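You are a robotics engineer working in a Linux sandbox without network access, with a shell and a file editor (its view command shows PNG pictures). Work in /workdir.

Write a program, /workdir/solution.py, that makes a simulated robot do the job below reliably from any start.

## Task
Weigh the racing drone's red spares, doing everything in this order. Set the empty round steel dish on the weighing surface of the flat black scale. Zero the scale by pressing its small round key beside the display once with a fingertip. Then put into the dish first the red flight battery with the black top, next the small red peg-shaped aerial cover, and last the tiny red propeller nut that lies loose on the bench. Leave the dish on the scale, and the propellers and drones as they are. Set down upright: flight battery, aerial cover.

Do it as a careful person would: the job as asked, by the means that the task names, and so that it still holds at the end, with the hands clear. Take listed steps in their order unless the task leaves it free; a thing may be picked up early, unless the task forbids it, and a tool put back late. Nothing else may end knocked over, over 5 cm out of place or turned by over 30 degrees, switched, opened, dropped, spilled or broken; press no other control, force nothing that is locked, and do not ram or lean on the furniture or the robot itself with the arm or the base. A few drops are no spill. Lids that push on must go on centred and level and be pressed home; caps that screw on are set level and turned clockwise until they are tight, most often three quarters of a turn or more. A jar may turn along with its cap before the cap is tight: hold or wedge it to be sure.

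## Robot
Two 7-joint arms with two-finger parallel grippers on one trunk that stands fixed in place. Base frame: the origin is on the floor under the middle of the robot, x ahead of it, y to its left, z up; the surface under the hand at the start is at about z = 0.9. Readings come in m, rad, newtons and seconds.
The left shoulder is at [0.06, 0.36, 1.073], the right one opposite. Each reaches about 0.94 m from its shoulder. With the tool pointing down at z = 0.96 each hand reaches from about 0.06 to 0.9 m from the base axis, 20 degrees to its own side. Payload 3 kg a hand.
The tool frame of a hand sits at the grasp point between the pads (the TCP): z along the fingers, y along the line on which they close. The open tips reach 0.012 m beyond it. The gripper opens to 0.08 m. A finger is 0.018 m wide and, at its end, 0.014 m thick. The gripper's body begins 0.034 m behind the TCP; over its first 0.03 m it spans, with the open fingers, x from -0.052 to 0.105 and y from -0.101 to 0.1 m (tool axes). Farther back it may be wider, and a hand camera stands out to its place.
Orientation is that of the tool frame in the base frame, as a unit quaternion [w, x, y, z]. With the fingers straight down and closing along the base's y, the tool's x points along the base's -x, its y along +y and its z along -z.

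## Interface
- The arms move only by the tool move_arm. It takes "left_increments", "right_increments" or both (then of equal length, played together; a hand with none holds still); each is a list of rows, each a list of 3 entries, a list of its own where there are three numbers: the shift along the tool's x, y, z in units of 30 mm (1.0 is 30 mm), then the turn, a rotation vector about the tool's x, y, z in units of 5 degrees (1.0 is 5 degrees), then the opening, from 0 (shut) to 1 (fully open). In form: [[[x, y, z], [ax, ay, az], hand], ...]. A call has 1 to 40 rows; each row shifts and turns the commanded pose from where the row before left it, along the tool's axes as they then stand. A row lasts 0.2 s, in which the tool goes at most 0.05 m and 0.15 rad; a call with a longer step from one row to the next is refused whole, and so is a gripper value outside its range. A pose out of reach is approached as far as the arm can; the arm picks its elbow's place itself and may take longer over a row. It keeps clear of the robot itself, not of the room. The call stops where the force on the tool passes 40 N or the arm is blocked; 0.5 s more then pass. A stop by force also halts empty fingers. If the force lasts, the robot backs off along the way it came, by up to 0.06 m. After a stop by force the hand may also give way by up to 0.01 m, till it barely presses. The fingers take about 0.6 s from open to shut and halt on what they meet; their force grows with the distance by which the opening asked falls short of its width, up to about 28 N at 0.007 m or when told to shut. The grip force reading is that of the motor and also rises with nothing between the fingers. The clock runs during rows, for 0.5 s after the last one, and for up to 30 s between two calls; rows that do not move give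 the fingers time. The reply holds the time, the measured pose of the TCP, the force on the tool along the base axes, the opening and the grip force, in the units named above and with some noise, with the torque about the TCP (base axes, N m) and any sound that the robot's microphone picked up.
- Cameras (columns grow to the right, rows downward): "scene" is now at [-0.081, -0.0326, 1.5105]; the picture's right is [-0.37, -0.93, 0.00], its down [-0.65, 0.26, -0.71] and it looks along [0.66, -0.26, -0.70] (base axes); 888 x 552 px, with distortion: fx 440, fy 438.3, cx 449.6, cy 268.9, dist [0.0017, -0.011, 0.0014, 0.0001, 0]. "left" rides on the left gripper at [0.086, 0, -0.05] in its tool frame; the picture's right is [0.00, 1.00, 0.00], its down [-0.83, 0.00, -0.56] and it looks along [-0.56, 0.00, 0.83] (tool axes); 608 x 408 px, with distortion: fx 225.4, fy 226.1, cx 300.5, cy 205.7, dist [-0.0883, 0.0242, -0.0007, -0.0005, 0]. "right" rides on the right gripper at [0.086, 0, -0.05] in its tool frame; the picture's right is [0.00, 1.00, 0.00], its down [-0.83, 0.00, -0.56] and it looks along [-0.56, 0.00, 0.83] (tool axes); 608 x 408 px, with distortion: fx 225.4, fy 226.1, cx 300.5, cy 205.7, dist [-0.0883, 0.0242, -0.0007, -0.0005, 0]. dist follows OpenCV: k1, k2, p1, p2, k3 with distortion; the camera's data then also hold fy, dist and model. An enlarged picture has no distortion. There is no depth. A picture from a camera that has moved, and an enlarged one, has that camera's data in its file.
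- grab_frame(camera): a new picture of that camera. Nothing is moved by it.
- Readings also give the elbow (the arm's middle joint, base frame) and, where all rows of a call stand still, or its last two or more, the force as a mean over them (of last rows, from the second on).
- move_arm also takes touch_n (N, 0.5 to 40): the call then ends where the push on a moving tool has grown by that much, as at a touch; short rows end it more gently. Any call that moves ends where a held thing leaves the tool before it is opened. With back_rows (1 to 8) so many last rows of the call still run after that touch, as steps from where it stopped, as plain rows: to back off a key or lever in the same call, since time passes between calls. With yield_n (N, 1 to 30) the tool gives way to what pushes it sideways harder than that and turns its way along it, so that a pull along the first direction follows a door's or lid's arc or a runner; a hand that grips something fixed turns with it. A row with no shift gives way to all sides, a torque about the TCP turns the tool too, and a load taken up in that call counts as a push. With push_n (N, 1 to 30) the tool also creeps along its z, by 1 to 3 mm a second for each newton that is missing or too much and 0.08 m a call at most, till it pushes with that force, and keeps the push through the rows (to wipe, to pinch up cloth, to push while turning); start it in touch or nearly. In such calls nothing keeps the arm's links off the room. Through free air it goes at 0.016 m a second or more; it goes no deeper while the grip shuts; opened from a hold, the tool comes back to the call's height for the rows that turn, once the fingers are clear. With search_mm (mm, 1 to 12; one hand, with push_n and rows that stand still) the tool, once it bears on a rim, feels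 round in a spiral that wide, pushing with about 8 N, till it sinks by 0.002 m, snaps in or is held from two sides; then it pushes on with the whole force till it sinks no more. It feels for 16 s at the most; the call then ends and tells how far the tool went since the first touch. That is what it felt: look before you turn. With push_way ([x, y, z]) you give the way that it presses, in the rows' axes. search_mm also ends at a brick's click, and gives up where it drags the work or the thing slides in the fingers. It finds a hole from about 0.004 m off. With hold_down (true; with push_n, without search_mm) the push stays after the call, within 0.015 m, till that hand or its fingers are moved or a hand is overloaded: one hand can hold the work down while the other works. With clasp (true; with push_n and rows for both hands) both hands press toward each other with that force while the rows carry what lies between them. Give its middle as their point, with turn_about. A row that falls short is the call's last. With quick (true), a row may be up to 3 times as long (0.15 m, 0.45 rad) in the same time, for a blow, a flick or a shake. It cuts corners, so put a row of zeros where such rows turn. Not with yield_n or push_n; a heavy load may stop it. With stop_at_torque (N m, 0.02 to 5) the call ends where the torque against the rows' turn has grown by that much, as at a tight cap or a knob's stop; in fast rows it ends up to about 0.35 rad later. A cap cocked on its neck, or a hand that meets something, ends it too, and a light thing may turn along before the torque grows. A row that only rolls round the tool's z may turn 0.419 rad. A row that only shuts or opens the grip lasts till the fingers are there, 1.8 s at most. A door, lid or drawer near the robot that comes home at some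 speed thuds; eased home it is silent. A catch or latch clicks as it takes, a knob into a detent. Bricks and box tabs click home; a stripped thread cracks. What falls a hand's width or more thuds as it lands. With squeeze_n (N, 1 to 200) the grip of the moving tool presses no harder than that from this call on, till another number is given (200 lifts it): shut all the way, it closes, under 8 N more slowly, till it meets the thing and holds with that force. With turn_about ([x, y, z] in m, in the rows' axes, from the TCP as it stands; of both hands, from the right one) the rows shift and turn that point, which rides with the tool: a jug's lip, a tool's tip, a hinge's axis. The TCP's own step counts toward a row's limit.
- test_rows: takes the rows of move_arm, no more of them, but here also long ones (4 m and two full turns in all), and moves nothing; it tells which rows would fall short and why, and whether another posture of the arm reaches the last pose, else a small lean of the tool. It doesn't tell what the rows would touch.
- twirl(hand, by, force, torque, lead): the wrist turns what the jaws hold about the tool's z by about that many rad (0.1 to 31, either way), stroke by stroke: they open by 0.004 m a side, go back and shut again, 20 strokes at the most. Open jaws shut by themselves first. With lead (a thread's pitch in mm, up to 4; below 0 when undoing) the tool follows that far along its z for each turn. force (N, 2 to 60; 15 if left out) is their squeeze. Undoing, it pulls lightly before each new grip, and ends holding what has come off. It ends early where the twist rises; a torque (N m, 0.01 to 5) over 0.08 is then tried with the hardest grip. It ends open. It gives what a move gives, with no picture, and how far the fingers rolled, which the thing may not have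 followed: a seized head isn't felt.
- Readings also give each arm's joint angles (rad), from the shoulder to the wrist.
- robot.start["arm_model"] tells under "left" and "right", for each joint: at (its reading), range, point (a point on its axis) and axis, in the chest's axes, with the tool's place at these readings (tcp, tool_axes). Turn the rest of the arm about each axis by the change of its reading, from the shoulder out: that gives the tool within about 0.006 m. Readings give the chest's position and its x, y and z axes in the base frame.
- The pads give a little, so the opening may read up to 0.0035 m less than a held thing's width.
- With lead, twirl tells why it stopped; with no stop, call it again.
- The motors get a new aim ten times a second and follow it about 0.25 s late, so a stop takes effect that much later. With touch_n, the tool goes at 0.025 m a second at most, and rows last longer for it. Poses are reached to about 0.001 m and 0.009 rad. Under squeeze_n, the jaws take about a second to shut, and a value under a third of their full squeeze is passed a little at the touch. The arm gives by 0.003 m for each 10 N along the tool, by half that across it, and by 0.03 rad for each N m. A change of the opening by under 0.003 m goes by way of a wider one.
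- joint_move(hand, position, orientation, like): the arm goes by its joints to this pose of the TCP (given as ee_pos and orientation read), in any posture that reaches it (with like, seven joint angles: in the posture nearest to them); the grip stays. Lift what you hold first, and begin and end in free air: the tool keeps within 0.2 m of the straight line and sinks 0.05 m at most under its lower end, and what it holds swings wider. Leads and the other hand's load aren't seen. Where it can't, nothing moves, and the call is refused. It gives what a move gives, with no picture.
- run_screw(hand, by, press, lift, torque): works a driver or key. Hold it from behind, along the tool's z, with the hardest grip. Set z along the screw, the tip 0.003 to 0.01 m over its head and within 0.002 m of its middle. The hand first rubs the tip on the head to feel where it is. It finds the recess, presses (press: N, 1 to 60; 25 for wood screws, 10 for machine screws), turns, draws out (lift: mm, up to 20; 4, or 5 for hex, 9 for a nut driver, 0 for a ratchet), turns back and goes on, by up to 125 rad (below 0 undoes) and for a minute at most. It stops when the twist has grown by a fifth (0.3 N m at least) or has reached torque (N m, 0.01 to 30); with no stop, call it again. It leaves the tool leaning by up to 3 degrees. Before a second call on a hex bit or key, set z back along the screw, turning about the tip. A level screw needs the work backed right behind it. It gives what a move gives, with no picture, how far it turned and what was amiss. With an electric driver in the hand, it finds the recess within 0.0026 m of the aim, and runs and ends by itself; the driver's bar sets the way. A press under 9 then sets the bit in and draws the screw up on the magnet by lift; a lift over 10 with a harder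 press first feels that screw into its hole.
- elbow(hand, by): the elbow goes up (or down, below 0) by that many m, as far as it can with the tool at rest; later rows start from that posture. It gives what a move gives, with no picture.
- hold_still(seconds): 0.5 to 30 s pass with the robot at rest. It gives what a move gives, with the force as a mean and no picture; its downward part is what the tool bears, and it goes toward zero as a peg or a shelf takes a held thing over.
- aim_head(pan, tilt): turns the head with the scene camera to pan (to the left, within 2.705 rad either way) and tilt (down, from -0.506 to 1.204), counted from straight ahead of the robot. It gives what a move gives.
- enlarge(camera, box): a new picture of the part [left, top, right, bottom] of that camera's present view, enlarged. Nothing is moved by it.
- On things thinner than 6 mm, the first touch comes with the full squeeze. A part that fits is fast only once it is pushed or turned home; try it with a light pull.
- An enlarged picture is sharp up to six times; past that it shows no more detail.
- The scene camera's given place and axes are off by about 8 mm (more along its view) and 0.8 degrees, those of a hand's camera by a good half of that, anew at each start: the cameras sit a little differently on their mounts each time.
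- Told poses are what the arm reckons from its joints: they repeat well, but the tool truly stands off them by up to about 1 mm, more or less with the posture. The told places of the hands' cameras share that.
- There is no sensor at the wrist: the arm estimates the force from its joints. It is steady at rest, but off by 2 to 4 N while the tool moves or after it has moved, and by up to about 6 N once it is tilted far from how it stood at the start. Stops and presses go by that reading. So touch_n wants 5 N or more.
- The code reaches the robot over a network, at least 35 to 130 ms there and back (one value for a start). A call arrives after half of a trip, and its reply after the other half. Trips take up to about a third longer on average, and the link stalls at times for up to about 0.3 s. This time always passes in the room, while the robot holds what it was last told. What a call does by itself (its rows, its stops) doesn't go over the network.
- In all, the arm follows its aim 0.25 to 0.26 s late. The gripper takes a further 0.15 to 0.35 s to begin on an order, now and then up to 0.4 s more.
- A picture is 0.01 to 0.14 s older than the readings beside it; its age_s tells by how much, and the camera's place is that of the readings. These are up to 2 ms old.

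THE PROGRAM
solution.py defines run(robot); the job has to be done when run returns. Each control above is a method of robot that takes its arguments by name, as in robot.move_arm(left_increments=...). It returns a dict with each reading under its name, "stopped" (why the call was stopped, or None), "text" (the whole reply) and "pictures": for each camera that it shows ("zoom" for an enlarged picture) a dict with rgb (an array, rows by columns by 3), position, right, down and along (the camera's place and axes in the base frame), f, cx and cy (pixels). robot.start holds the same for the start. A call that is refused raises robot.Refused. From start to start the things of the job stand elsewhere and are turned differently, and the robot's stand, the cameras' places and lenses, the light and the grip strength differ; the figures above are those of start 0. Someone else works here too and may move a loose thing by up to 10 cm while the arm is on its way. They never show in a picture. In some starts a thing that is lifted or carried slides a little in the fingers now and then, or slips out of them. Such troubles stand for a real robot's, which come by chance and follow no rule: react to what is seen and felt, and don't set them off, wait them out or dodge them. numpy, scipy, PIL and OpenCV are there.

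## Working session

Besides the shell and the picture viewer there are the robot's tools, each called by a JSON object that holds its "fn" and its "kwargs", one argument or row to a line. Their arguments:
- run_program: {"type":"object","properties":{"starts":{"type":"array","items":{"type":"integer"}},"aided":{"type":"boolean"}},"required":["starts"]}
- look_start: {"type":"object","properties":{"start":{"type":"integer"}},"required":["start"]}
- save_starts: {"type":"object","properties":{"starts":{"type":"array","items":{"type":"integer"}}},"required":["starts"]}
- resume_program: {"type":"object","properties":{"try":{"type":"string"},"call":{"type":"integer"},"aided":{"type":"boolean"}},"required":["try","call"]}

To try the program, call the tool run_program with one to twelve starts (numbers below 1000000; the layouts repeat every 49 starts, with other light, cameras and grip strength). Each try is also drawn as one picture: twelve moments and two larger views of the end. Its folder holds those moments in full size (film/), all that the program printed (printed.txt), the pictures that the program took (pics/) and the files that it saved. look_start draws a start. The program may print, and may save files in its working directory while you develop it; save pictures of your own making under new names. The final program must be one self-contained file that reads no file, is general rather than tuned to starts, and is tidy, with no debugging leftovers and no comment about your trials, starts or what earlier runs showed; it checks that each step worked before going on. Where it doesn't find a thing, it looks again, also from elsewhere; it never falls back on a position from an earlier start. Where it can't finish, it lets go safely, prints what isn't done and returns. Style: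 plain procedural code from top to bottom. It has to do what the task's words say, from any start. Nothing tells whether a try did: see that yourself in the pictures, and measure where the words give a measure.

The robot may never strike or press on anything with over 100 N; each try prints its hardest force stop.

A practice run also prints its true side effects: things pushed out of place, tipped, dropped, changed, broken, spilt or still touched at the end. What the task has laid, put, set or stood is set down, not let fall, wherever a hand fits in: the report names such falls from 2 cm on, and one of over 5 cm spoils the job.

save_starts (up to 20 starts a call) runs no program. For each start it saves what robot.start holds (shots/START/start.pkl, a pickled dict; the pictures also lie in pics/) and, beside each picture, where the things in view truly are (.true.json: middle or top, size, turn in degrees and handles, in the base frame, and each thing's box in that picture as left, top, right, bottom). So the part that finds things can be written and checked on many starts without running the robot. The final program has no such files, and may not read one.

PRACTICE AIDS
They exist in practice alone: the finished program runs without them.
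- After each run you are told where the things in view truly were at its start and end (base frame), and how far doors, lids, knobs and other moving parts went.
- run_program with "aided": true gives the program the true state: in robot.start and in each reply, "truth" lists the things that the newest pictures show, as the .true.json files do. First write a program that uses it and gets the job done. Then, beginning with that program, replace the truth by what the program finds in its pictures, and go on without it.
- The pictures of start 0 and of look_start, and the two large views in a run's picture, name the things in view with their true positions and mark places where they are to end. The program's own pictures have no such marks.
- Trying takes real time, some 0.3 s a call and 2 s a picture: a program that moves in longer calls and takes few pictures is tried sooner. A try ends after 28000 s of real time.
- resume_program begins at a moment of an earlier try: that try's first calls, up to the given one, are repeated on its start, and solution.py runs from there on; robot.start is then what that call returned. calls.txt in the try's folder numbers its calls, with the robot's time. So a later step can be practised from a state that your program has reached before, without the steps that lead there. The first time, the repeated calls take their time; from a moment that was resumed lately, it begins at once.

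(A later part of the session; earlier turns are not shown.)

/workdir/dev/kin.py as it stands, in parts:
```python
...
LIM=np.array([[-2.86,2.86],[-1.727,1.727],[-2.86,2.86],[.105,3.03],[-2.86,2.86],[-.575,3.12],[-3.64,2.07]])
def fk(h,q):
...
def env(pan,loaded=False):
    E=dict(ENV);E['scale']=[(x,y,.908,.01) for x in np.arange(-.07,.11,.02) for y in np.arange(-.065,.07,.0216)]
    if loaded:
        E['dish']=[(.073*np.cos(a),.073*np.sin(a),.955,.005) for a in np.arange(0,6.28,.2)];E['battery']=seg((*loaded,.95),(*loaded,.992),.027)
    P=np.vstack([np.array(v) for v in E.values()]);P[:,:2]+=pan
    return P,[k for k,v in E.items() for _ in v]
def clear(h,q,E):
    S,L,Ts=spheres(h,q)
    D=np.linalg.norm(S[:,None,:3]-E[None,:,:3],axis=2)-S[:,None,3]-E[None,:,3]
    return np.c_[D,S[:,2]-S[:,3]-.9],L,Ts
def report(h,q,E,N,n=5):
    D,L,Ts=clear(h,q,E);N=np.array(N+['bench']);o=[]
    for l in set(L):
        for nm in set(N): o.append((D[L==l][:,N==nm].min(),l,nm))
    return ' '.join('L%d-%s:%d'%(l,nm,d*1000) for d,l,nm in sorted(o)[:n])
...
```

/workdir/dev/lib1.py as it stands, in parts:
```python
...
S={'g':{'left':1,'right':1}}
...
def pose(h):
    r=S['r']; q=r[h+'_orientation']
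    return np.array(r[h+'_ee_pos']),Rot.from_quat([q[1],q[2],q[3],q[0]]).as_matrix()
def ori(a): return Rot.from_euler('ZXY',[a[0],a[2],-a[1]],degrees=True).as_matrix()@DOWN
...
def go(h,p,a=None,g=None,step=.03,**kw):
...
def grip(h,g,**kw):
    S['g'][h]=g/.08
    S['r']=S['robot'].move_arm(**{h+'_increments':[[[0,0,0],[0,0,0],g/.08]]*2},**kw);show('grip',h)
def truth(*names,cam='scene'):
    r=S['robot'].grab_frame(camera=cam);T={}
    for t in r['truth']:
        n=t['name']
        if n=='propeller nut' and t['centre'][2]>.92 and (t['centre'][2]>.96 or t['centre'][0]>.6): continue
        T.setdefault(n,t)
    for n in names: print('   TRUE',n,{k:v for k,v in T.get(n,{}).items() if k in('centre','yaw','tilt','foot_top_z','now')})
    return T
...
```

View /workdir/tmp/a.png

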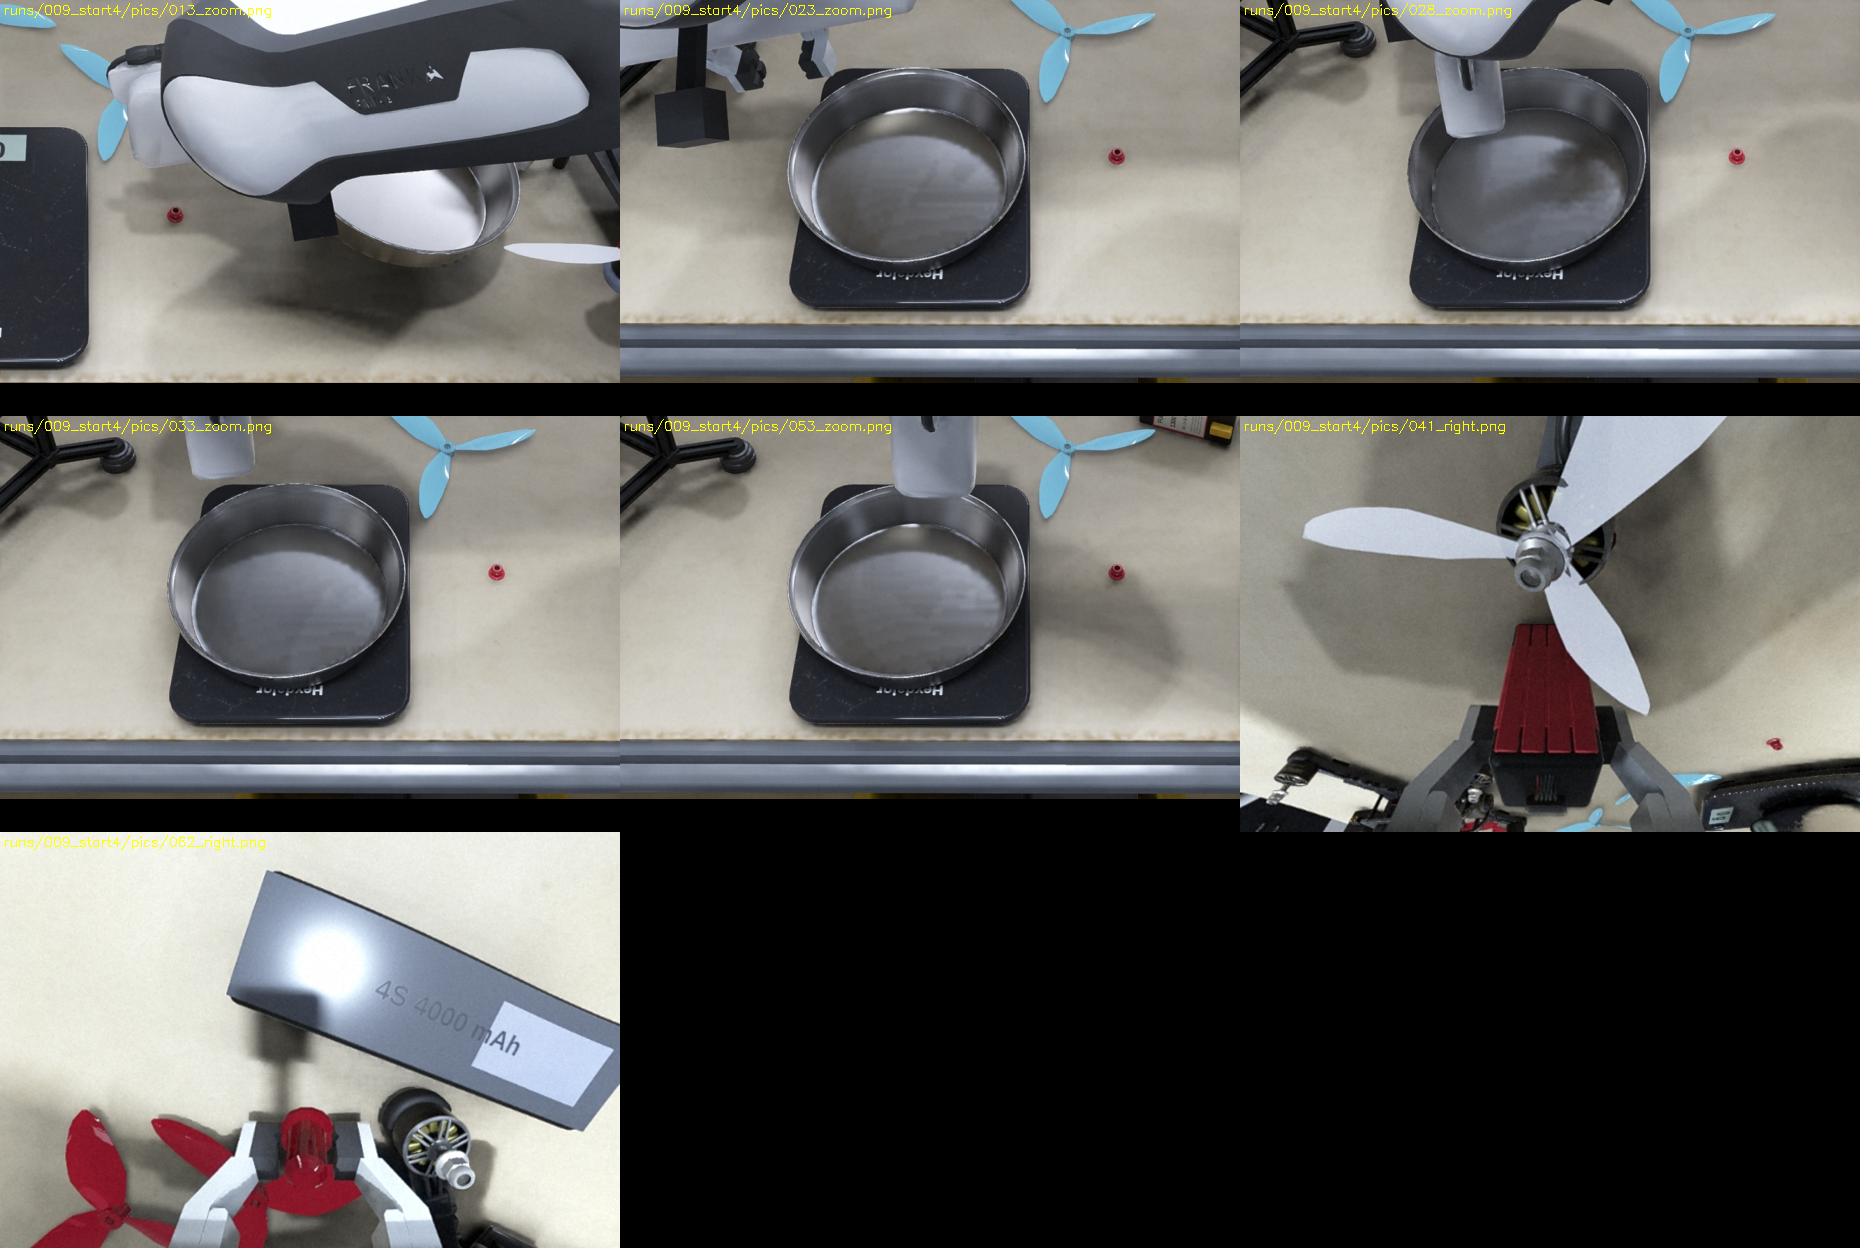

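```bash
cd /workdir; cat > dev/post.py <<'E'
def unit(v): return v/np.maximum(np.linalg.norm(v,axis=-1,keepdims=True),1e-9)
def dot(a,b): return (a*b).sum(-1,keepdims=True)
def posture(h,p,R,swivel):
    m=np.array([1,-1,1.]) if h=='left' else np.ones(3)
    p=p*m;z=R[...,2]*m;y=R[...,1]*m*m[1];Sh=np.array([.06,-.36,1.073]);sw=np.radians(swivel)[...,None]
    a,b=np.hypot(.316,.0825),np.hypot(.384,.0825);O=p-.207*z;a5=unit(O-Sh)
    for _ in range(12):
        x6=unit(a5-dot(a5,z)*z);W=O-.088*x6;d=np.linalg.norm(W-Sh,axis=-1,keepdims=True);u=(W-Sh)/d
        l=unit(np.cross([0,0,1.],u));e=np.cos(sw)*np.cross(u,l)+np.sin(sw)*l
        A=np.arccos(np.clip((a*a+d*d-b*b)/(2*a*d),-1,1));B=np.arccos(np.clip((b*b+d*d-a*a)/(2*b*d),-1,1))+np.arctan(.0825/.384)
        a5=np.cos(B)*u-np.sin(B)*e
    E=Sh+a*(np.cos(A)*u+np.sin(A)*e);A=A+np.arctan(.0825/.316);a3=np.cos(A)*u+np.sin(A)*e
    a2=unit(np.cross([0,0,1.],a3));a4=np.cross(e,u);a6=unit(np.cross(a5,z))
    ang=lambda s,t,n:np.arctan2(dot(np.cross(s,t),n),dot(s,t))
    q=np.concatenate([np.arctan2(a3[...,1:2],a3[...,:1]),np.arccos(a3[...,2:]),ang(a2,a4,a3),A+B,ang(a4,a6,a5),ang(a5,z,a6),(ang(a6,y,z)+3.927)%(2*np.pi)-3.927],-1)
    return q,(d[...,0]<a+b-.0005)&((q>LIM[:,0]+.05)&(q<LIM[:,1]-.05)).all(-1)
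E
cat > /tmp/t.py <<'E'
import sys;sys.path.insert(0,'dev')
from kin import *
import itertools
exec(open('dev/post.py').read())
DOWN=np.diag([-1.,1,-1])
for pan,h,shorts in [((.432,.06),'left',(.006,.009)),((.432,.11),'left',(.003,.006)),((.432,.01),'right',(.003,.006)),((.382,.06),'right',(0,))]:
  for short in shorts:
    E,N=env(pan,(-.015,-.028));c=np.array([pan[0]+.495,pan[1]-.036,.925])
    G=np.array(list(itertools.product(np.arange(-30,40,5),np.arange(28,75,1.),(0,-6,-12),np.arange(-40,100,10))))
    R=Rot.from_euler('ZXY',np.c_[G[:,0]+180,-G[:,2],90-G[:,1]],degrees=True).as_matrix()@DOWN
    p=c-short*np.c_[np.cos(np.radians(G[:,0])),np.sin(np.radians(G[:,0])),0*G[:,0]]
    q,ok=posture(h,p,R,G[:,3]);G,q,p,R=G[ok],q[ok],p[ok],R[ok]
    sc=np.array([clear(h,x,E)[0][:-16].min() for x in q])
    for bank in(0,-6,-12):
        i=np.argmax(np.where(G[:,2]==bank,sc,-1));T=fk(h,q[i])[-1]
        print(pan,h,short,G[i],q[i],'%.4f'%(abs(T[:3,3]-p[i]).max()+abs(T[:3,:3]-R[i]).max()),report(h,q[i],E,N,6),flush=True)
E
OMP_NUM_THREADS=1 python3 /tmp/t.py
```

```text
(0.432, 0.06) left 0.006 [ 0. 36.  0. 50.] [ 0.688  1.468 -0.87   0.638  0.478  0.366 -2.61 ] 0.0000 L8-raceP:-13 L4-mFR:-12 L8-raceB:-9 L5-bench:4 L8-raceRL:7 L3-mFR:7
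(0.432, 0.06) left 0.006 [-20.  38.  -6.  90.] [ 0.759  1.677 -1.533  0.623  2.017  0.614 -3.541] 0.0016 L4-battery:0 L4-mFR:0 L8-raceP:0 L5-dish:0 L3-mFR:1 L5-battery:7
(0.432, 0.06) left 0.006 [-20.  38. -12.  90.] [ 0.761  1.673 -1.533  0.644  2.135  0.652 -3.564] 0.0002 L4-mFR:0 L4-battery:1 L3-mFR:1 L5-dish:1 L8-raceP:6 L8-bench:7
(0.432, 0.06) left 0.009 [-20.  41.   0.  90.] [ 0.775  1.668 -1.535  0.643  1.877  0.647 -3.509] 0.0014 L4-battery:-3 L8-raceP:-2 L5-dish:3 L5-battery:4 L4-mFR:4 L3-mFR:5
(0.432, 0.06) left 0.009 [-20.  42.  -6.  90.] [ 0.763  1.659 -1.538  0.642  1.976  0.701 -3.517] 0.0004 L8-raceP:0 L3-mFR:1 L4-mFR:1 L4-battery:2 L5-dish:9 L8-bench:10
(0.432, 0.06) left 0.009 [-15.  40. -12.  80.] [ 0.776  1.608 -1.371  0.659  1.871  0.598 -3.438] 0.0019 L8-raceP:2 L4-battery:2 L4-mFR:4 L8-bench:8 L3-mFR:9 L5-battery:9
(0.432, 0.11) left 0.003 [ 0. 28.  0. 40.] [ 0.593  1.305 -0.725  0.857  0.58   0.108 -2.951] 0.0700 L5-mRR:16 L4-mFR:27 L5-raceFL:34 L4-mRR:37 L3-mFR:45 L5-bench:47
(0.432, 0.11) left 0.003 [ 5. 29. -6. 40.] [ 0.615  1.299 -0.726  0.883  0.351  0.117 -2.583] 0.0502 L5-mRR:22 L5-bench:27 L5-raceFL:28 L4-mFR:32 L4-mRR:44 L8-blackbat:45
(0.432, 0.11) left 0.003 [ 10.  28. -12.  40.] [ 0.589  1.31  -0.726  0.802  0.067  0.171 -2.174] 0.0592 L5-mRR:22 L5-bench:25 L4-mFR:26 L5-raceFL:29 L4-mRR:41 L3-mFR:43
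(0.432, 0.11) left 0.006 [ 5. 29.  0. 30.] [ 0.536  1.253 -0.553  0.812 -0.355  0.22  -2.133] 0.0428 L5-bench:19 L4-mFR:21 L5-mRR:22 L8-raceP:25 L8-raceB:25 L8-raceRL:32
(0.432, 0.11) left 0.006 [ 5. 29. -6. 40.] [ 0.617  1.287 -0.73   0.892  0.394  0.121 -2.629] 0.0578 L5-mRR:23 L5-raceFL:33 L4-mFR:35 L5-bench:36 L4-mRR:46 L8-blackbat:51
(0.432, 0.11) left 0.006 [ 10.  29. -12.  40.] [ 0.615  1.289 -0.73   0.868  0.147  0.147 -2.25 ] 0.0551 L5-bench:25 L5-mRR:26 L5-raceFL:31 L4-mFR:35 L4-mRR:48 L8-blackbat:51
(0.432, 0.01) right 0.003 [25. 36.  0. 10.] [ 0.468  1.369 -0.177  0.601  0.441  0.248 -3.432] 0.0207 L8-raceB:6 L8-raceP:14 L8-bench:19 L4-survey:21 L8-raceRL:21 L7-raceP:25
(0.432, 0.01) right 0.003 [25. 37. -6. 20.] [ 0.524  1.404 -0.351  0.566  0.467  0.278 -3.384] 0.0239 L8-raceB:14 L8-bench:15 L8-raceP:18 L8-raceFL:24 L8-raceRL:25 L4-survey:26
(0.432, 0.01) right 0.003 [ 30.  38. -12.  20.] [ 0.524  1.393 -0.352  0.586  0.504  0.277 -3.558] 0.0191 L8-bench:11 L8-raceRL:21 L8-raceB:21 L8-raceP:24 L8-raceFL:29 L4-survey:29
(0.432, 0.01) right 0.006 [25. 36.  0. 10.] [ 0.481  1.371 -0.177  0.581  0.374  0.261 -3.358] 0.0381 L8-raceP:19 L8-raceB:21 L4-survey:22 L8-bench:26 L8-raceFL:28 L8-raceRL:28
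(0.432, 0.01) right 0.006 [25. 37. -6. 20.] [ 0.538  1.396 -0.352  0.572  0.432  0.28  -3.343] 0.0370 L8-bench:18 L8-raceP:22 L8-raceFL:24 L8-raceB:25 L4-survey:30 L8-raceRL:31
(0.432, 0.01) right 0.006 [ 30.  38. -12.  20.] [ 0.54   1.377 -0.353  0.61   0.488  0.27  -3.537] 0.0294 L8-bench:14 L8-raceFL:25 L8-raceB:28 L8-raceP:29 L8-raceRL:31 L7-raceFL:33
(0.382, 0.06) right 0 [ 35.  36.   0. -10.] [ 0.435  1.222  0.185  0.776 -0.06   0.216 -3.289] 0.0778 L4-survey:47 L8-raceRL:51 L6-raceFL:56 L8-bench:60 L6-raceB:60 L8-blackbat:64
(0.382, 0.06) right 0 [35. 38. -6.  0.] [ 0.519  1.209 -0.     0.815  0.04   0.206 -3.32 ] 0.0725 L8-bench:41 L8-raceRL:47 L6-raceFL:50 L8-raceFL:51 L8-blackbat:56 L6-raceB:58
(0.382, 0.06) right 0 [ 35.  40. -12.  20.] [ 0.676  1.279 -0.364  0.734  0.444  0.284 -3.49 ] 0.0644 L8-bench:32 L8-blackbat:47 L8-raceRL:47 L6-raceFL:48 L8-raceFL:48 L7-raceFL:58
```

```bash
cd /workdir; python3 - <<'E'
s=open('dev/post.py').read()
s=s.replace("""a5=unit(O-Sh)
    for _ in range(12):
        x6=unit(a5-dot(a5,z)*z);W""","""side=unit(np.cross(O-Sh,z));fwd=np.cross(z,side);phi=0*sw
    for k in range(14):
        x6=np.cos(phi)*fwd+np.sin(phi)*side;W""")
s=s.replace("""        a5=np.cos(B)*u-np.sin(B)*e
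""","""        a5=np.cos(B)*u-np.sin(B)*e;miss=dot(a5,np.cross(x6,z));phi=phi+np.sign(miss)*.7/2**k
""").replace("return q,(d","return q,(abs(miss[...,0])<1e-3)&(dot(a5,x6)[...,0]>.15)&(d")
open('dev/post.py','w').write(s)
E
OMP_NUM_THREADS=1 python3 /tmp/t.py
```

```text
(0.432, 0.06) left 0.006 [-20.  36.   0.  80.] [ 0.763  1.633 -1.364  0.622  1.79   0.493 -3.574] 0.0000 L4-battery:-1 L4-mFR:0 L8-raceP:0 L5-dish:0 L5-battery:5 L3-mFR:6
(0.432, 0.06) left 0.006 [-15.  37.  -6.  80.] [ 0.76   1.631 -1.365  0.617  1.759  0.505 -3.41 ] 0.0000 L4-mFR:-1 L8-raceP:-1 L4-battery:0 L5-dish:2 L3-mFR:5 L5-battery:6
(0.432, 0.06) left 0.006 [-20.  38. -12.  90.] [ 0.761  1.673 -1.533  0.645  2.136  0.652 -3.565] 0.0000 L4-mFR:0 L4-battery:1 L3-mFR:1 L5-dish:1 L8-raceP:6 L8-bench:7
(0.432, 0.06) left 0.009 [-20.  38.   0.  60.] [ 0.744  1.502 -1.04   0.667  1.459  0.435 -3.588] 0.0000 L8-raceP:-1 L4-mFR:0 L8-raceB:11 L8-bench:12 L3-mFR:14 L8-raceRL:18
(0.432, 0.06) left 0.009 [-20.  42.  -6.  90.] [ 0.764  1.659 -1.538  0.644  1.978  0.701 -3.519] 0.0000 L8-raceP:1 L3-mFR:1 L4-mFR:1 L4-battery:2 L5-dish:8 L8-bench:9
(0.432, 0.06) left 0.009 [ -5.  39. -12.  70.] [ 0.773  1.567 -1.201  0.657  1.458  0.454 -3.107] 0.0000 L4-mFR:3 L4-battery:3 L8-raceP:4 L8-bench:7 L5-battery:7 L5-dish:12
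(0.432, 0.11) left 0.003 [-30.  33.   0.  50.] [ 0.719  1.376 -0.89   0.824  1.865  0.474  2.012] 0.0000 L8-bench:8 L8-raceP:10 L8-raceRL:16 L8-raceB:23 L8-raceFL:27 L8-blackbat:30
(0.432, 0.11) left 0.003 [-10.  53.  -6.  80.] [ 0.658  1.565 -1.39   0.563  1.584  0.845 -3.25 ] 0.0000 L8-raceRL:9 L8-bench:9 L8-raceP:11 L8-raceB:12 L4-battery:12 L3-dish:15
(0.432, 0.11) left 0.003 [ -5.  53. -12.  50.] [ 0.621  1.401 -0.889  0.637  1.132  0.687 -3.16 ] 0.0000 L8-bench:7 L8-raceRL:8 L8-raceB:19 L8-raceP:20 L4-mFR:22 L3-dish:25
(0.432, 0.11) left 0.006 [-30.  34.   0.  40.] [ 0.675  1.306 -0.725  0.847  1.704  0.423  2.001] 0.0000 L8-bench:9 L8-raceP:11 L8-raceRL:19 L8-raceB:25 L8-raceFL:27 L8-blackbat:32
(0.432, 0.11) left 0.006 [-5. 55. -6. 50.] [ 0.595  1.414 -0.886  0.566  0.965  0.75  -3.074] 0.0000 L8-bench:9 L8-raceRL:9 L8-raceB:10 L8-raceP:14 L4-mFR:15 L3-dish:23
(0.432, 0.11) left 0.006 [ -5.  55. -12.  60.] [ 0.645  1.446 -1.059  0.618  1.304  0.78  -3.17 ] 0.0000 L8-bench:7 L8-raceRL:10 L8-raceP:19 L3-dish:20 L8-raceB:20 L4-mFR:25
(0.432, 0.01) right 0.003 [30. 42.  0.  0.] [ 0.367  1.361 -0.     0.562  0.3    0.403 -3.524] 0.0000 L8-raceB:1 L8-raceRL:1 L4-survey:7 L7-raceP:7 L8-bench:12 L8-raceP:17
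(0.432, 0.01) right 0.003 [30. 43. -6. 10.] [ 0.431  1.368 -0.177  0.559  0.363  0.406 -3.513] 0.0000 L8-raceRL:1 L8-raceB:8 L8-bench:9 L7-raceP:14 L4-survey:17 L8-raceP:21
(0.432, 0.01) right 0.003 [ 30.  44. -12.  20.] [ 0.49   1.389 -0.353  0.549  0.418  0.415 -3.493] 0.0000 L8-raceRL:1 L8-bench:7 L8-raceB:15 L7-raceP:21 L8-raceP:24 L4-survey:26
(0.432, 0.01) right 0.006 [30. 45.  0.  0.] [ 0.363  1.35  -0.     0.557  0.254  0.468 -3.483] 0.0000 L8-raceRL:1 L8-raceB:2 L4-survey:10 L7-raceP:12 L8-bench:12 L8-raceP:19
(0.432, 0.01) right 0.006 [ 35.  44.  -6. -10.] [ 0.294  1.323  0.179  0.633  0.007  0.397 -3.537] 0.0000 L8-raceRL:0 L4-survey:9 L8-bench:9 L7-raceP:10 L8-raceB:12 L8-raceP:16
(0.432, 0.01) right 0.006 [ 35.  47. -12.  10.] [ 0.428  1.355 -0.178  0.557  0.281  0.467 -3.575] 0.0000 L8-raceRL:1 L8-bench:7 L8-raceP:18 L8-raceB:20 L7-raceP:20 L4-survey:21
(0.382, 0.06) right 0 [30. 57.  0. 10.] [ 0.503  1.265 -0.183  0.624  0.296  0.694 -3.34 ] 0.0000 L8-raceRL:1 L8-bench:12 L8-raceB:17 L8-raceP:26 L8-blackbat:27 L7-raceP:36
(0.382, 0.06) right 0 [30. 56. -6. 70.] [ 0.8    1.492 -1.229  0.617  1.359  0.848 -3.53 ] 0.0000 L8-raceRL:1 L8-bench:9 L8-raceB:22 L8-blackbat:27 L8-raceP:28 L3-survey:30
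(0.382, 0.06) right 0 [ 30.  58. -12.  50.] [ 0.721  1.411 -0.887  0.556  0.826  0.786 -3.401] 0.0000 L8-raceRL:1 L8-bench:7 L8-blackbat:28 L8-raceB:30 L8-raceP:32 L3-survey:36
```

```bash
cd /workdir; cat dev/lib1.py dev/post.py > solution.py; cat >> solution.py <<'E'
def jm(h,q,quiet=False):
    robot=S['robot'];T=fk(h,q)[-1];x=Rot.from_matrix(T[:3,:3]).as_quat();like=q-S.get('bias',0)
    try:
        r=robot.joint_move(hand=h,position=T[:3,3].tolist(),orientation=[x[3],x[0],x[1],x[2]],like=[float(v) for v in like])
    except robot.Refused as e:
        print('refused',e);return
    S['r']=r;p,R=pose(h);S['bias']=np.array(r[h+'_joint angles'])-like
    if not quiet:print('jm z %.3f'%T[2,3],'dq',np.round(np.array(r[h+'_joint angles'])-q,2),'err',np.round((p-T[:3,3])*1000,1),r['stopped'],r[h+'_wrist_force'],r[h+'_torque'],r['time'])
def run(robot):
    S['r']=robot.start;S['robot']=robot;Z=np.array([0,0,1.])
    S['r']=robot.aim_head(pan=0,tilt=.75)
    go('left',[.5,.3,1.35],(0,0,0),.036);go('right',[.5,-.4,1.3],(0,0,0),.036)
    T=truth();pan=np.array(T['kitchen scale pan']['top']);A='aerial cover'
    h,hd,pit,bank,sw,short={6:('left',-15,39,-8,80,.007),11:('left',-8,54,-6,60,.004),1:('right',29,43,-6,10,.004)}[round(pan[1]*100)]
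    p=np.r_[pan[:2]+[.495,-.036],.925]-short*np.array([np.cos(np.radians(hd)),np.sin(np.radians(hd)),0]);R=ori((hd+180,pit-90,-bank))
    sh=np.array([.06,.36 if h=='left' else -.36,1.073]);ax=unit(np.cross(p-sh,Z))
    def up(dz):
        M=Rot.from_rotvec(ax*dz/.92).as_matrix();q,ok=posture(h,sh+M@(p-sh),M@R,np.array(sw));assert ok;return q
    q=up(.25);q0=np.array(S['r'][h+'_joint angles'])
    for t in np.linspace(.125,1,8): jm(h,q0+(q-q0)*t,True)
    for dz in(.17,.12,.08,.05,.035,.02,.01,0): jm(h,up(dz))
    T=truth(A,'racing drone',cam=h);truth('research drone')
    grip(h,0);truth(A,'racing drone',cam=h)
    for dz in(.02,.08,.17,.25): jm(h,up(dz))
    truth(A,'racing drone',cam=h);truth('research drone')
E
```

```text
(no output)
```

{"fn": "run_program", "kwargs": {
  "starts": [12,14,35],
  "aided": true
}}

```text
start 12: the program ran to its end; ended at 33 s after 30 calls; force stops 0; side effects: aerial mount is still touched; picture: runs/010_start12/film.png
truly, at the start (base frame, m): steel parts dish middle [0.47, -0.22, 0.921], turned -90.0 degrees; kitchen scale pan top [0.432, 0.06, 0.918], turned 90.0 degrees; kitchen scale tare button middle [0.524, 0.109, 0.919], slid to -0.0 (shut 0.0, open 0.002); flight battery middle [0.598, -0.185, 0.939], turned -156.0 degrees; dish top [0.47, -0.22, 0.914], turned -90.0 degrees; aerial cover middle [0.927, 0.024, 0.914], turned -90.0 degrees; propeller nut middle [0.477, -0.076, 0.903], turned -90.0 degrees; propeller nut middle [0.389, -0.342, 0.993], turned -90.0 degrees; propeller nut middle [0.521, 0.202, 1.072], turned -90.0 degrees; large anticlockwise propeller middle [0.372, -0.353, 0.986], turned -150.0 degrees; propeller nut middle [0.599, -0.325, 0.993], turned -90.0 degrees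; large clockwise propeller middle [0.617, -0.333, 0.986], turned -22.0 degrees; survey drone front right motor middle [0.389, -0.342, 0.976], turned to 0.0 degrees (shut 0.0, open 360.0); research drone rear right motor middle [0.521, 0.202, 1.054], turned to -0.0 degrees (shut 0.0, open 360.0); survey drone front left motor middle [0.599, -0.325, 0.976], turned to 0.0 degrees (shut 0.0, open 360.0); survey drone middle [0.511, -0.478, 1.004], turned -90.0 degrees
truly, at the end (base frame, m): steel parts dish middle [0.47, -0.22, 0.921], turned -90.0 degrees; kitchen scale pan top [0.432, 0.06, 0.918], turned 90.0 degrees; kitchen scale tare button middle [0.524, 0.109, 0.919], slid to -0.0 (shut 0.0, open 0.002); flight battery middle [0.598, -0.185, 0.939], turned -156.0 degrees; dish top [0.47, -0.22, 0.914], turned -90.0 degrees; aerial cover middle [0.934, 0.018, 1.169], turned -91.0 degrees; propeller nut middle [0.477, -0.076, 0.903], turned -90.0 degrees; far racing drone rear left motor middle [0.951, -0.02, 0.919], turned to -0.0 degrees (shut 0.0, open 360.0); old battery middle [0.995, -0.002, 0.914], turned -90.0 degrees; small clockwise propeller middle [0.891, 0.046, 0.904], turned 65.0 degrees; far racing drone front left motor middle [0.788, 0.02, 0.919], turned to -0.0 degrees (shut 0.0, open 360.0); racing drone middle [0.844, -0.094, 0.936], turned -90.0 degrees; small anticlockwise propeller middle [0.841, 0.088, 0.904], turned -97.0 degrees; second research drone rear right motor middle [1.005, 0.303, 1.052], turned to -0.0 degrees (shut 0.0, open 360.0); propeller nut middle [0.599, -0.325, 0.993], turned -90.0 degrees; propeller nut middle [0.389, -0.342, 0.993], turned -90.0 degrees
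truly, parts that move: kitchen scale tare button slides from 0 (shut) to 2 (open) mm: -0 at the start, -0 to -0 on the way, -0 at the end; survey drone front right motor turns from 0 (shut) to 360 (open) degrees: 0 at the start, 0 to 0 on the way, 0 at the end; research drone rear right motor turns from 0 (shut) to 360 (open) degrees: -0 at the start, -0 to -0 on the way, -0 at the end; survey drone front left motor turns from 0 (shut) to 360 (open) degrees: 0 at the start, 0 to 0 on the way, 0 at the end; research drone front right motor turns from 0 (shut) to 360 (open) degrees: -0 at the start, -0 to -0 on the way, -0 at the end; research drone rear left motor turns from 0 (shut) to 360 (open) degrees: -0 at the start, -0 to -0 on the way, -0 at the end; second research drone front right motor turns from 0 (shut) to 360 (open) degrees: -0 at the start, -0 to -0 on the way, -0 at the end; second research drone rear right motor turns from 0 (shut) to 360 (open) degrees: -0 at the start, -0 to -0 on the way, -0 at the end
1] [-0.1  0.1  0. ] None F [-0.2, -0.1, 0.7] gap 0.0363 0.0 q [-0.005, -0.332, -0.066, 1.833, -0.021, 1.637, -0.068] t 5.4 []
jm z 1.097 dq [ 0.   -0.01  0.04  0.01 -0.03 -0.02 -0.01] err [-0.   1.1  0.7] None [1.1, -1.1, 0.5] [0.27, -0.15, 0.35] 18.9
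jm z 1.046 dq [ 0.   -0.02  0.06  0.01 -0.05 -0.02 -0.02] err [ 0.   1.2 -0.4] None [1.3, -0.4, -0.3] [-0.02, -0.03, 0.2] 19.8
jm z 1.006 dq [ 0.01  0.03 -0.08  0.01  0.08  0.02  0.  ] err [-0.1 -0.1  0.4] None [2.6, -0.7, -0.3] [0.14, -0.04, 0.36] 20.8
jm z 0.975 dq [ 0.01  0.02 -0.06  0.01  0.07  0.02  0.  ] err [0.  0.5 0.6] None [1.5, -1.3, 0.5] [0.28, 0.11, 0.2] 21.7
jm z 0.960 dq [ 0.01  0.02 -0.06  0.    0.05  0.02  0.01] err [-0.2 -0.7  0.2] None [1.0, -0.7, -0.2] [0.22, -0.21, 0.25] 23.4
jm z 0.945 dq [-0.01 -0.03  0.09 -0.01 -0.09 -0.03  0.  ] err [ 0.2 -1.5  1.4] None [1.5, -0.2, 0.3] [0.15, -0.08, 0.31] 24.3
jm z 0.935 dq [-0.01 -0.03  0.09 -0.01 -0.1  -0.03  0.  ] err [-0.2 -1.4  2.2] None [1.5, -0.8, -0.4] [0.2, -0.11, 0.37] 25.3
jm z 0.925 dq [ 0.    0.02 -0.05  0.    0.05  0.01  0.01] err [ 0.1 -0.5 -0. ] None [2.1, 0.2, 0.5] [0.08, 0.11, 0.26] 26.3
   TRUE aerial cover {'centre': [0.927, 0.024, 0.914], 'yaw': -90.0, 'tilt': 0, 'foot_top_z': [0.9, 0.929]}
   TRUE racing drone {'centre': [0.844, -0.094, 0.936], 'yaw': -90.0, 'tilt': 0, 'foot_top_z': [0.9, 0.973]}
   TRUE research drone {}
grip left [0.9203 0.0254 0.9255] [-194.8  -51.2    8. ] None F [1.4, 0.3, 2.1] gap 0.0191 29.7 q [0.766, 1.637, -1.419, 0.632, 1.836, 0.567, -3.407] t 28.1 []
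   TRUE aerial cover {'centre': [0.926, 0.021, 0.915], 'yaw': -89.0, 'tilt': 1, 'foot_top_z': [0.9, 0.93]}
   TRUE racing drone {'centre': [0.844, -0.094, 0.936], 'yaw': -90.0, 'tilt': 0, 'foot_top_z': [0.9, 0.973]}
jm z 0.945 dq [ 0.    0.02 -0.04 -0.    0.04  0.01  0.01] err [-0.  -0.2 -0.4] None [1.1, -0.2, -0.8] [0.08, -0.43, 0.15] 29.1
jm z 1.006 dq [-0.    0.01 -0.02 -0.    0.01  0.01  0.01] err [ 0.2 -0.3 -0.2] None [1.1, -0.3, -0.6] [0.13, -0.11, 0.16] 30.1
jm z 1.097 dq [-0.   -0.01  0.02 -0.   -0.03 -0.    0.  ] err [ 0.3  0.  -0.9] None [1.2, -0.8, 0.0] [0.04, -0.16, 0.16] 31.8
jm z 1.178 dq [-0.   -0.02  0.06  0.   -0.05 -0.02 -0.01] err [ 0.3  0.7 -0.9] None [0.8, -0.5, 0.6] [0.39, -0.04, 0.31] 32.8
   TRUE aerial cover {'centre': [0.934, 0.018, 1.169], 'yaw': -91.0, 'tilt': 16, 'foot_top_z': [1.151, 1.188]}
   TRUE racing drone {'centre': [0.844, -0.094, 0.936], 'yaw': -90.0, 'tilt': 0, 'foot_top_z': [0.9, 0.973]}
   TRUE research drone {}

start 14: the program ran to its end; ended at 28 s after 30 calls; force stops 0; side effects: aerial mount is still touched; picture: runs/010_start14/film.png
truly, at the start (base frame, m): steel parts dish middle [0.47, -0.17, 0.921], turned -90.0 degrees; kitchen scale pan top [0.432, 0.11, 0.918], turned 90.0 degrees; kitchen scale tare button middle [0.524, 0.158, 0.919], slid to -0.0 (shut 0.0, open 0.002); flight battery middle [0.653, -0.136, 0.939], turned -26.0 degrees; dish top [0.47, -0.17, 0.914], turned -90.0 degrees; aerial cover middle [0.927, 0.073, 0.914], turned -90.0 degrees; propeller nut middle [0.477, -0.026, 0.903], turned -90.0 degrees; propeller nut middle [0.521, 0.251, 1.072], turned -90.0 degrees; propeller nut middle [0.598, -0.275, 0.993], turned -90.0 degrees; large clockwise propeller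 middle [0.616, -0.283, 0.986], turned -22.0 degrees; research drone rear right motor middle [0.521, 0.251, 1.054], turned to -0.0 degrees (shut 0.0, open 360.0); survey drone front left motor middle [0.598, -0.275, 0.976], turned to 0.0 degrees (shut 0.0, open 360.0); propeller nut middle [0.755, 0.352, 1.07], turned -90.0 degrees; propeller nut middle [0.389, -0.293, 0.993], turned -90.0 degrees; large anticlockwise propeller middle [0.372, -0.303, 0.986], turned -150.0 degrees; second research drone front right motor middle [0.755, 0.352, 1.052], turned to -0.0 degrees (shut 0.0, open 360.0)
truly, at the end (base frame, m): steel parts dish middle [0.47, -0.17, 0.921], turned -90.0 degrees; kitchen scale pan top [0.432, 0.11, 0.918], turned 90.0 degrees; kitchen scale tare button middle [0.524, 0.158, 0.919], slid to -0.0 (shut 0.0, open 0.002); flight battery middle [0.653, -0.136, 0.939], turned -26.0 degrees; dish top [0.47, -0.17, 0.914], turned -90.0 degrees; aerial cover middle [0.936, 0.069, 1.164], turned -95.0 degrees; propeller nut middle [0.477, -0.026, 0.903], turned -90.0 degrees; far racing drone rear left motor middle [0.951, 0.03, 0.919], turned to -0.0 degrees (shut 0.0, open 360.0); old battery middle [0.995, 0.047, 0.914], turned -90.0 degrees; small clockwise propeller middle [0.891, 0.096, 0.904], turned 65.0 degrees; propeller nut middle [0.789, 0.07, 0.936], turned -90.0 degrees; racing drone middle [0.844, -0.044, 0.936], turned -90.0 degrees; far racing drone front left motor middle [0.789, 0.07, 0.919], turned to -0.0 degrees (shut 0.0, open 360.0); small anticlockwise propeller middle [0.841, 0.138, 0.904], turned -97.0 degrees; second research drone rear right motor middle [1.005, 0.352, 1.052], turned to -0.0 degrees (shut 0.0, open 360.0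); survey drone middle [0.511, -0.429, 1.004], turned -90.0 degrees
truly, parts that move: kitchen scale tare button slides from 0 (shut) to 2 (open) mm: -0 at the start, -0 to -0 on the way, -0 at the end; research drone rear right motor turns from 0 (shut) to 360 (open) degrees: -0 at the start, -0 to -0 on the way, -0 at the end; survey drone front left motor turns from 0 (shut) to 360 (open) degrees: 0 at the start, 0 to 0 on the way, 0 at the end; second research drone front right motor turns from 0 (shut) to 360 (open) degrees: -0 at the start, -0 to -0 on the way, -0 at the end; survey drone front right motor turns from 0 (shut) to 360 (open) degrees: 0 at the start, 0 to 0 on the way, 0 at the end; research drone front right motor turns from 0 (shut) to 360 (open) degrees: -0 at the start, -0 to -0 on the way, -0 at the end; research drone rear left motor turns from 0 (shut) to 360 (open) degrees: -0 at the start, -0 to -0 on the way, -0 at the end; second research drone rear right motor turns from 0 (shut) to 360 (open) degrees: -0 at the start, -0 to -0 on the way, -0 at the end
.4003  1.3008] [0.2 0.2 0.1] None F [-0.2, -1.1, -0.4] gap 0.0365 0.1 q [0.038, -0.333, -0.103, 1.833, -0.031, 1.637, -0.066] t 4.8 []
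jm z 1.095 dq [ 0.02  0.01 -0.06  0.02  0.07  0.01 -0.02] err [-0.3  0.1  0.4] None [1.2, 0.6, 0.7] [-0.12, 0.26, -0.11] 16.2
jm z 1.044 dq [-0.01  0.02 -0.04 -0.02  0.03  0.02  0.01] err [ 0.  -0.   0.1] None [3.0, 0.4, -2.4] [-0.13, 0.22, -0.09] 17.1
jm z 1.005 dq [ 0.01  0.   -0.02  0.01  0.03  0.   -0.01] err [-0.5 -0.9  1.2] None [3.5, 1.3, 0.8] [-0.16, 0.49, -0.25] 17.9
jm z 0.975 dq [-0.    0.01 -0.01 -0.01  0.01  0.    0.  ] err [0.7 1.1 0. ] None [2.4, 1.9, -0.1] [-0.25, 0.17, 0.0] 18.7
jm z 0.960 dq [-0.    0.01 -0.01 -0.01  0.    0.    0.  ] err [0.4 0.3 0.3] None [1.2, 0.6, 1.0] [-0.09, 0.21, -0.15] 19.5
jm z 0.945 dq [-0.01  0.    0.   -0.01 -0.    0.    0.  ] err [ 0.2 -0.1 -0.1] None [2.3, 1.3, 1.5] [-0.05, 0.27, -0.06] 20.3
jm z 0.935 dq [ 0.01 -0.01  0.01  0.02  0.   -0.01 -0.01] err [-0.3 -0.2  0.5] None [1.9, 1.1, -0.9] [-0.03, 0.18, -0.09] 21.1
jm z 0.925 dq [ 0.01 -0.01  0.01  0.02 -0.   -0.01 -0.01] err [0.1 0.4 0.2] None [2.5, 0.0, 0.1] [0.0, 0.3, -0.01] 21.8
   TRUE aerial cover {'centre': [0.927, 0.073, 0.914], 'yaw': -90.0, 'tilt': 0, 'foot_top_z': [0.9, 0.929]}
   TRUE racing drone {'centre': [0.844, -0.044, 0.936], 'yaw': -90.0, 'tilt': 0, 'foot_top_z': [0.9, 0.973]}
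   TRUE research drone {}
grip left [0.9228 0.0747 0.9262] [-188.2  -36.2    5.9] None F [3.3, 0.5, 2.2] gap 0.0191 30.3 q [0.625, 1.457, -1.045, 0.571, 1.19, 0.766, -3.185] t 23.3 []
   TRUE aerial cover {'centre': [0.927, 0.073, 0.915], 'yaw': -91.0, 'tilt': 3, 'foot_top_z': [0.9, 0.93]}
   TRUE racing drone {'centre': [0.844, -0.044, 0.936], 'yaw': -90.0, 'tilt': 0, 'foot_top_z': [0.9, 0.973]}
jm z 0.945 dq [-0.   -0.    0.01  0.   -0.01 -0.   -0.  ] err [ 0.   1.5 -1.2] None [3.5, 0.0, -0.6] [-0.18, 0.12, 0.04] 24.1
jm z 1.005 dq [-0.   -0.01  0.04  0.01 -0.03 -0.01 -0.01] err [-0.3 -0.4  1. ] None [2.3, 0.7, 0.2] [-0.31, 0.35, -0.13] 25.1
jm z 1.095 dq [-0.01 -0.02  0.07  0.   -0.08 -0.01  0.01] err [ 0.8  1.3 -1. ] None [3.3, 2.5, -0.2] [-0.18, 0.27, -0.22] 26.0
jm z 1.174 dq [-0.01 -0.03  0.1   0.01 -0.11 -0.02  0.01] err [-0.2  0.  -0.5] None [2.0, 1.7, 0.9] [-0.35, 0.29, -0.11] 27.7
   TRUE aerial cover {'centre': [0.936, 0.069, 1.164], 'yaw': -95.0, 'tilt': 17, 'foot_top_z': [1.145, 1.183]}
   TRUE racing drone {'centre': [0.844, -0.044, 0.936], 'yaw': -90.0, 'tilt': 0, 'foot_top_z': [0.9, 0.973]}
   TRUE research drone {}

start 35: the program ran to its end; ended at 29 s after 30 calls; force stops 0; side effects: aerial mount is still touched; picture: runs/010_start35/film.png
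truly, at the start (base frame, m): steel parts dish middle [0.47, -0.27, 0.921], turned -90.0 degrees; kitchen scale pan top [0.432, 0.01, 0.918], turned 90.0 degrees; kitchen scale tare button middle [0.524, 0.059, 0.919], slid to -0.0 (shut 0.0, open 0.002); flight battery middle [0.665, -0.256, 0.939], turned 167.0 degrees; dish top [0.47, -0.27, 0.914], turned -90.0 degrees; aerial cover middle [0.927, -0.026, 0.914], turned -90.0 degrees; propeller nut middle [0.477, -0.126, 0.903], turned -90.0 degrees; propeller nut middle [0.521, 0.152, 1.072], turned -90.0 degrees; research drone rear right motor middle [0.521, 0.152, 1.054], turned to -0.0 degrees (shut 0.0, open 360.0); propeller nut middle [0.599, -0.375, 0.993], turned -90.0 degrees; large clockwise propeller middle [0.617, -0.383, 0.986], turned -22.0 degrees; propeller nut middle [0.755, 0.252, 1.07], turned -90.0 degrees; survey drone front left motor middle [0.599, -0.375, 0.976], turned to 0.0 degrees (shut 0.0, open 360.0); second research drone front right motor middle [0.755, 0.252, 1.052], turned to -0.0 degrees (shut 0.0, open 360.0); propeller nut middle [0.389, -0.392, 0.993], turned -90.0 degrees; large anticlockwise propeller middle [0.372, -0.403, 0.986], turned -150.0 degrees
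truly, at the end (base frame, m): steel parts dish middle [0.47, -0.27, 0.921], turned -90.0 degrees; kitchen scale pan top [0.432, 0.01, 0.918], turned 90.0 degrees; kitchen scale tare button middle [0.524, 0.059, 0.919], slid to -0.0 (shut 0.0, open 0.002); flight battery middle [0.665, -0.256, 0.939], turned 167.0 degrees; aerial cover middle [0.935, -0.025, 1.17], turned -90.0 degrees; propeller nut middle [0.477, -0.126, 0.903], turned -90.0 degrees; propeller nut middle [0.951, -0.07, 0.936], turned -90.0 degrees; far racing drone rear left motor middle [0.951, -0.07, 0.919], turned to -0.0 degrees (shut 0.0, open 360.0); old battery middle [0.995, -0.052, 0.914], turned -90.0 degrees; small clockwise propeller middle [0.891, -0.004, 0.904], turned 65.0 degrees; propeller nut middle [0.788, -0.03, 0.936], turned -90.0 degrees; far racing drone front left motor middle [0.788, -0.03, 0.919], turned to -0.0 degrees (shut 0.0, open 360.0); racing drone middle [0.844, -0.144, 0.936], turned -90.0 degrees; small anticlockwise propeller middle [0.841, 0.038, 0.904], turned -97.0 degrees; propeller nut middle [1.005, 0.253, 1.07], turned -90.0 degrees; second research drone rear right motor middle [1.005, 0.253, 1.052], turned to -0.0 degrees (shut 0.0, open 360.0)
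truly, parts that move: kitchen scale tare button slides from 0 (shut) to 2 (open) mm: -0 at the start, -0 to -0 on the way, -0 at the end; research drone rear right motor turns from 0 (shut) to 360 (open) degrees: -0 at the start, -0 to -0 on the way, -0 at the end; survey drone front left motor turns from 0 (shut) to 360 (open) degrees: 0 at the start, 0 to 0 on the way, 0 at the end; second research drone front right motor turns from 0 (shut) to 360 (open) degrees: -0 at the start, -0 to -0 on the way, -0 at the end; survey drone front right motor turns from 0 (shut) to 360 (open) degrees: 0 at the start, 0 to 0 on the way, 0 at the end; research drone rear left motor turns from 0 (shut) to 360 (open) degrees: -0 at the start, -0 to -0 on the way, -0 at the end; research drone front left motor turns from 0 (shut) to 360 (open) degrees: -0 at the start, -0 to -0 on the way, -0 at the end; research drone front right motor turns from 0 (shut) to 360 (open) degrees: -0 at the start, -0 to -0 on the way, -0 at the end
 None F [0.5, -0.8, -0.9] gap 0.0362 0.1 q [-0.082, -0.33, -0.007, 1.833, 0.0, 1.639, -0.091] t 5.5 []
jm z 1.098 dq [ 0.01  0.01 -0.04 -0.01  0.05  0.01 -0.02] err [0.  0.2 1.4] None [-1.9, 2.1, -0.8] [0.06, -0.04, -0.36] 17.7
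jm z 1.047 dq [ 0.01  0.01 -0.02 -0.02  0.03  0.01 -0.01] err [-0.   0.8  2.2] None [-2.4, 3.1, -1.4] [0.29, -0.24, -0.16] 18.5
jm z 1.006 dq [ 0.    0.   -0.01 -0.    0.02  0.   -0.01] err [ 0.1  0.1 -0. ] None [-2.3, 1.6, 0.6] [0.07, 0.09, 0.02] 20.0
jm z 0.975 dq [-0.    0.   -0.   -0.01  0.01  0.01 -0.  ] err [ 0.5 -0.7  0.3] None [-1.7, 1.9, -0.1] [0.14, -0.09, -0.14] 21.0
jm z 0.960 dq [ 0.   -0.01 -0.    0.01  0.   -0.01 -0.01] err [-0.  -0.3  0.4] None [-1.1, 2.1, -0.9] [0.05, 0.02, -0.11] 21.7
jm z 0.945 dq [-0.    0.01  0.01 -0.01 -0.    0.   -0.  ] err [ 0.5 -0.3  1. ] None [-1.4, 3.0, -0.7] [-0.08, -0.11, -0.2] 22.5
jm z 0.935 dq [-0.   -0.01  0.01  0.01 -0.01 -0.01 -0.01] err [ 0.  -0.2  0.2] None [-1.9, 1.1, 0.8] [0.21, -0.29, 0.02] 23.3
jm z 0.925 dq [-0.   -0.    0.01  0.01 -0.01 -0.01 -0.01] err [ 0.2 -0.2  0.9] None [-1.7, 1.4, -0.1] [0.06, -0.07, -0.24] 24.0
   TRUE aerial cover {'centre': [0.927, -0.026, 0.914], 'yaw': -90.0, 'tilt': 0, 'foot_top_z': [0.9, 0.929]}
   TRUE racing drone {'centre': [0.844, -0.144, 0.936], 'yaw': -90.0, 'tilt': 0, 'foot_top_z': [0.9, 0.973]}
   TRUE research drone {}
grip right [ 0.9239 -0.0282  0.9248] [209.1 -47.2   5.9] None F [-1.8, 1.7, 0.1] gap 0.0201 41.6 q [0.433, 1.342, -0.164, 0.609, 0.337, 0.377, -3.491] t 25.5 []
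   TRUE aerial cover {'centre': [0.927, -0.027, 0.915], 'yaw': -90.0, 'tilt': 1, 'foot_top_z': [0.9, 0.929]}
   TRUE racing drone {'centre': [0.844, -0.144, 0.936], 'yaw': -90.0, 'tilt': 0, 'foot_top_z': [0.9, 0.973]}
jm z 0.945 dq [-0.    0.    0.01 -0.01 -0.02  0.01  0.01] err [-0.  -0.  -0.5] None [-2.0, 1.4, -1.4] [0.16, -0.05, -0.12] 26.3
jm z 1.006 dq [-0.01 -0.01  0.03  0.02 -0.03 -0.01  0.  ] err [-0.2 -0.7 -0. ] None [-1.3, 3.1, -0.2] [-0.04, -0.15, -0.03] 27.1
jm z 1.098 dq [-0.02 -0.01  0.04  0.01 -0.06 -0.    0.02] err [ 0.  -0.3 -0.1] None [-1.9, 2.2, 0.3] [0.22, -0.1, -0.15] 28.0
jm z 1.179 dq [ 0.01  0.01 -0.04 -0.01  0.06  0.01 -0.03] err [ 0.4 -0.3 -0.8] None [-2.3, 1.6, -0.1] [-0.19, -0.05, -0.12] 28.9
   TRUE aerial cover {'centre': [0.935, -0.025, 1.169], 'yaw': -90.0, 'tilt': 15, 'foot_top_z': [1.151, 1.188]}
   TRUE racing drone {'centre': [0.844, -0.144, 0.936], 'yaw': -90.0, 'tilt': 0, 'foot_top_z': [0.9, 0.973]}
   TRUE research drone {}
```

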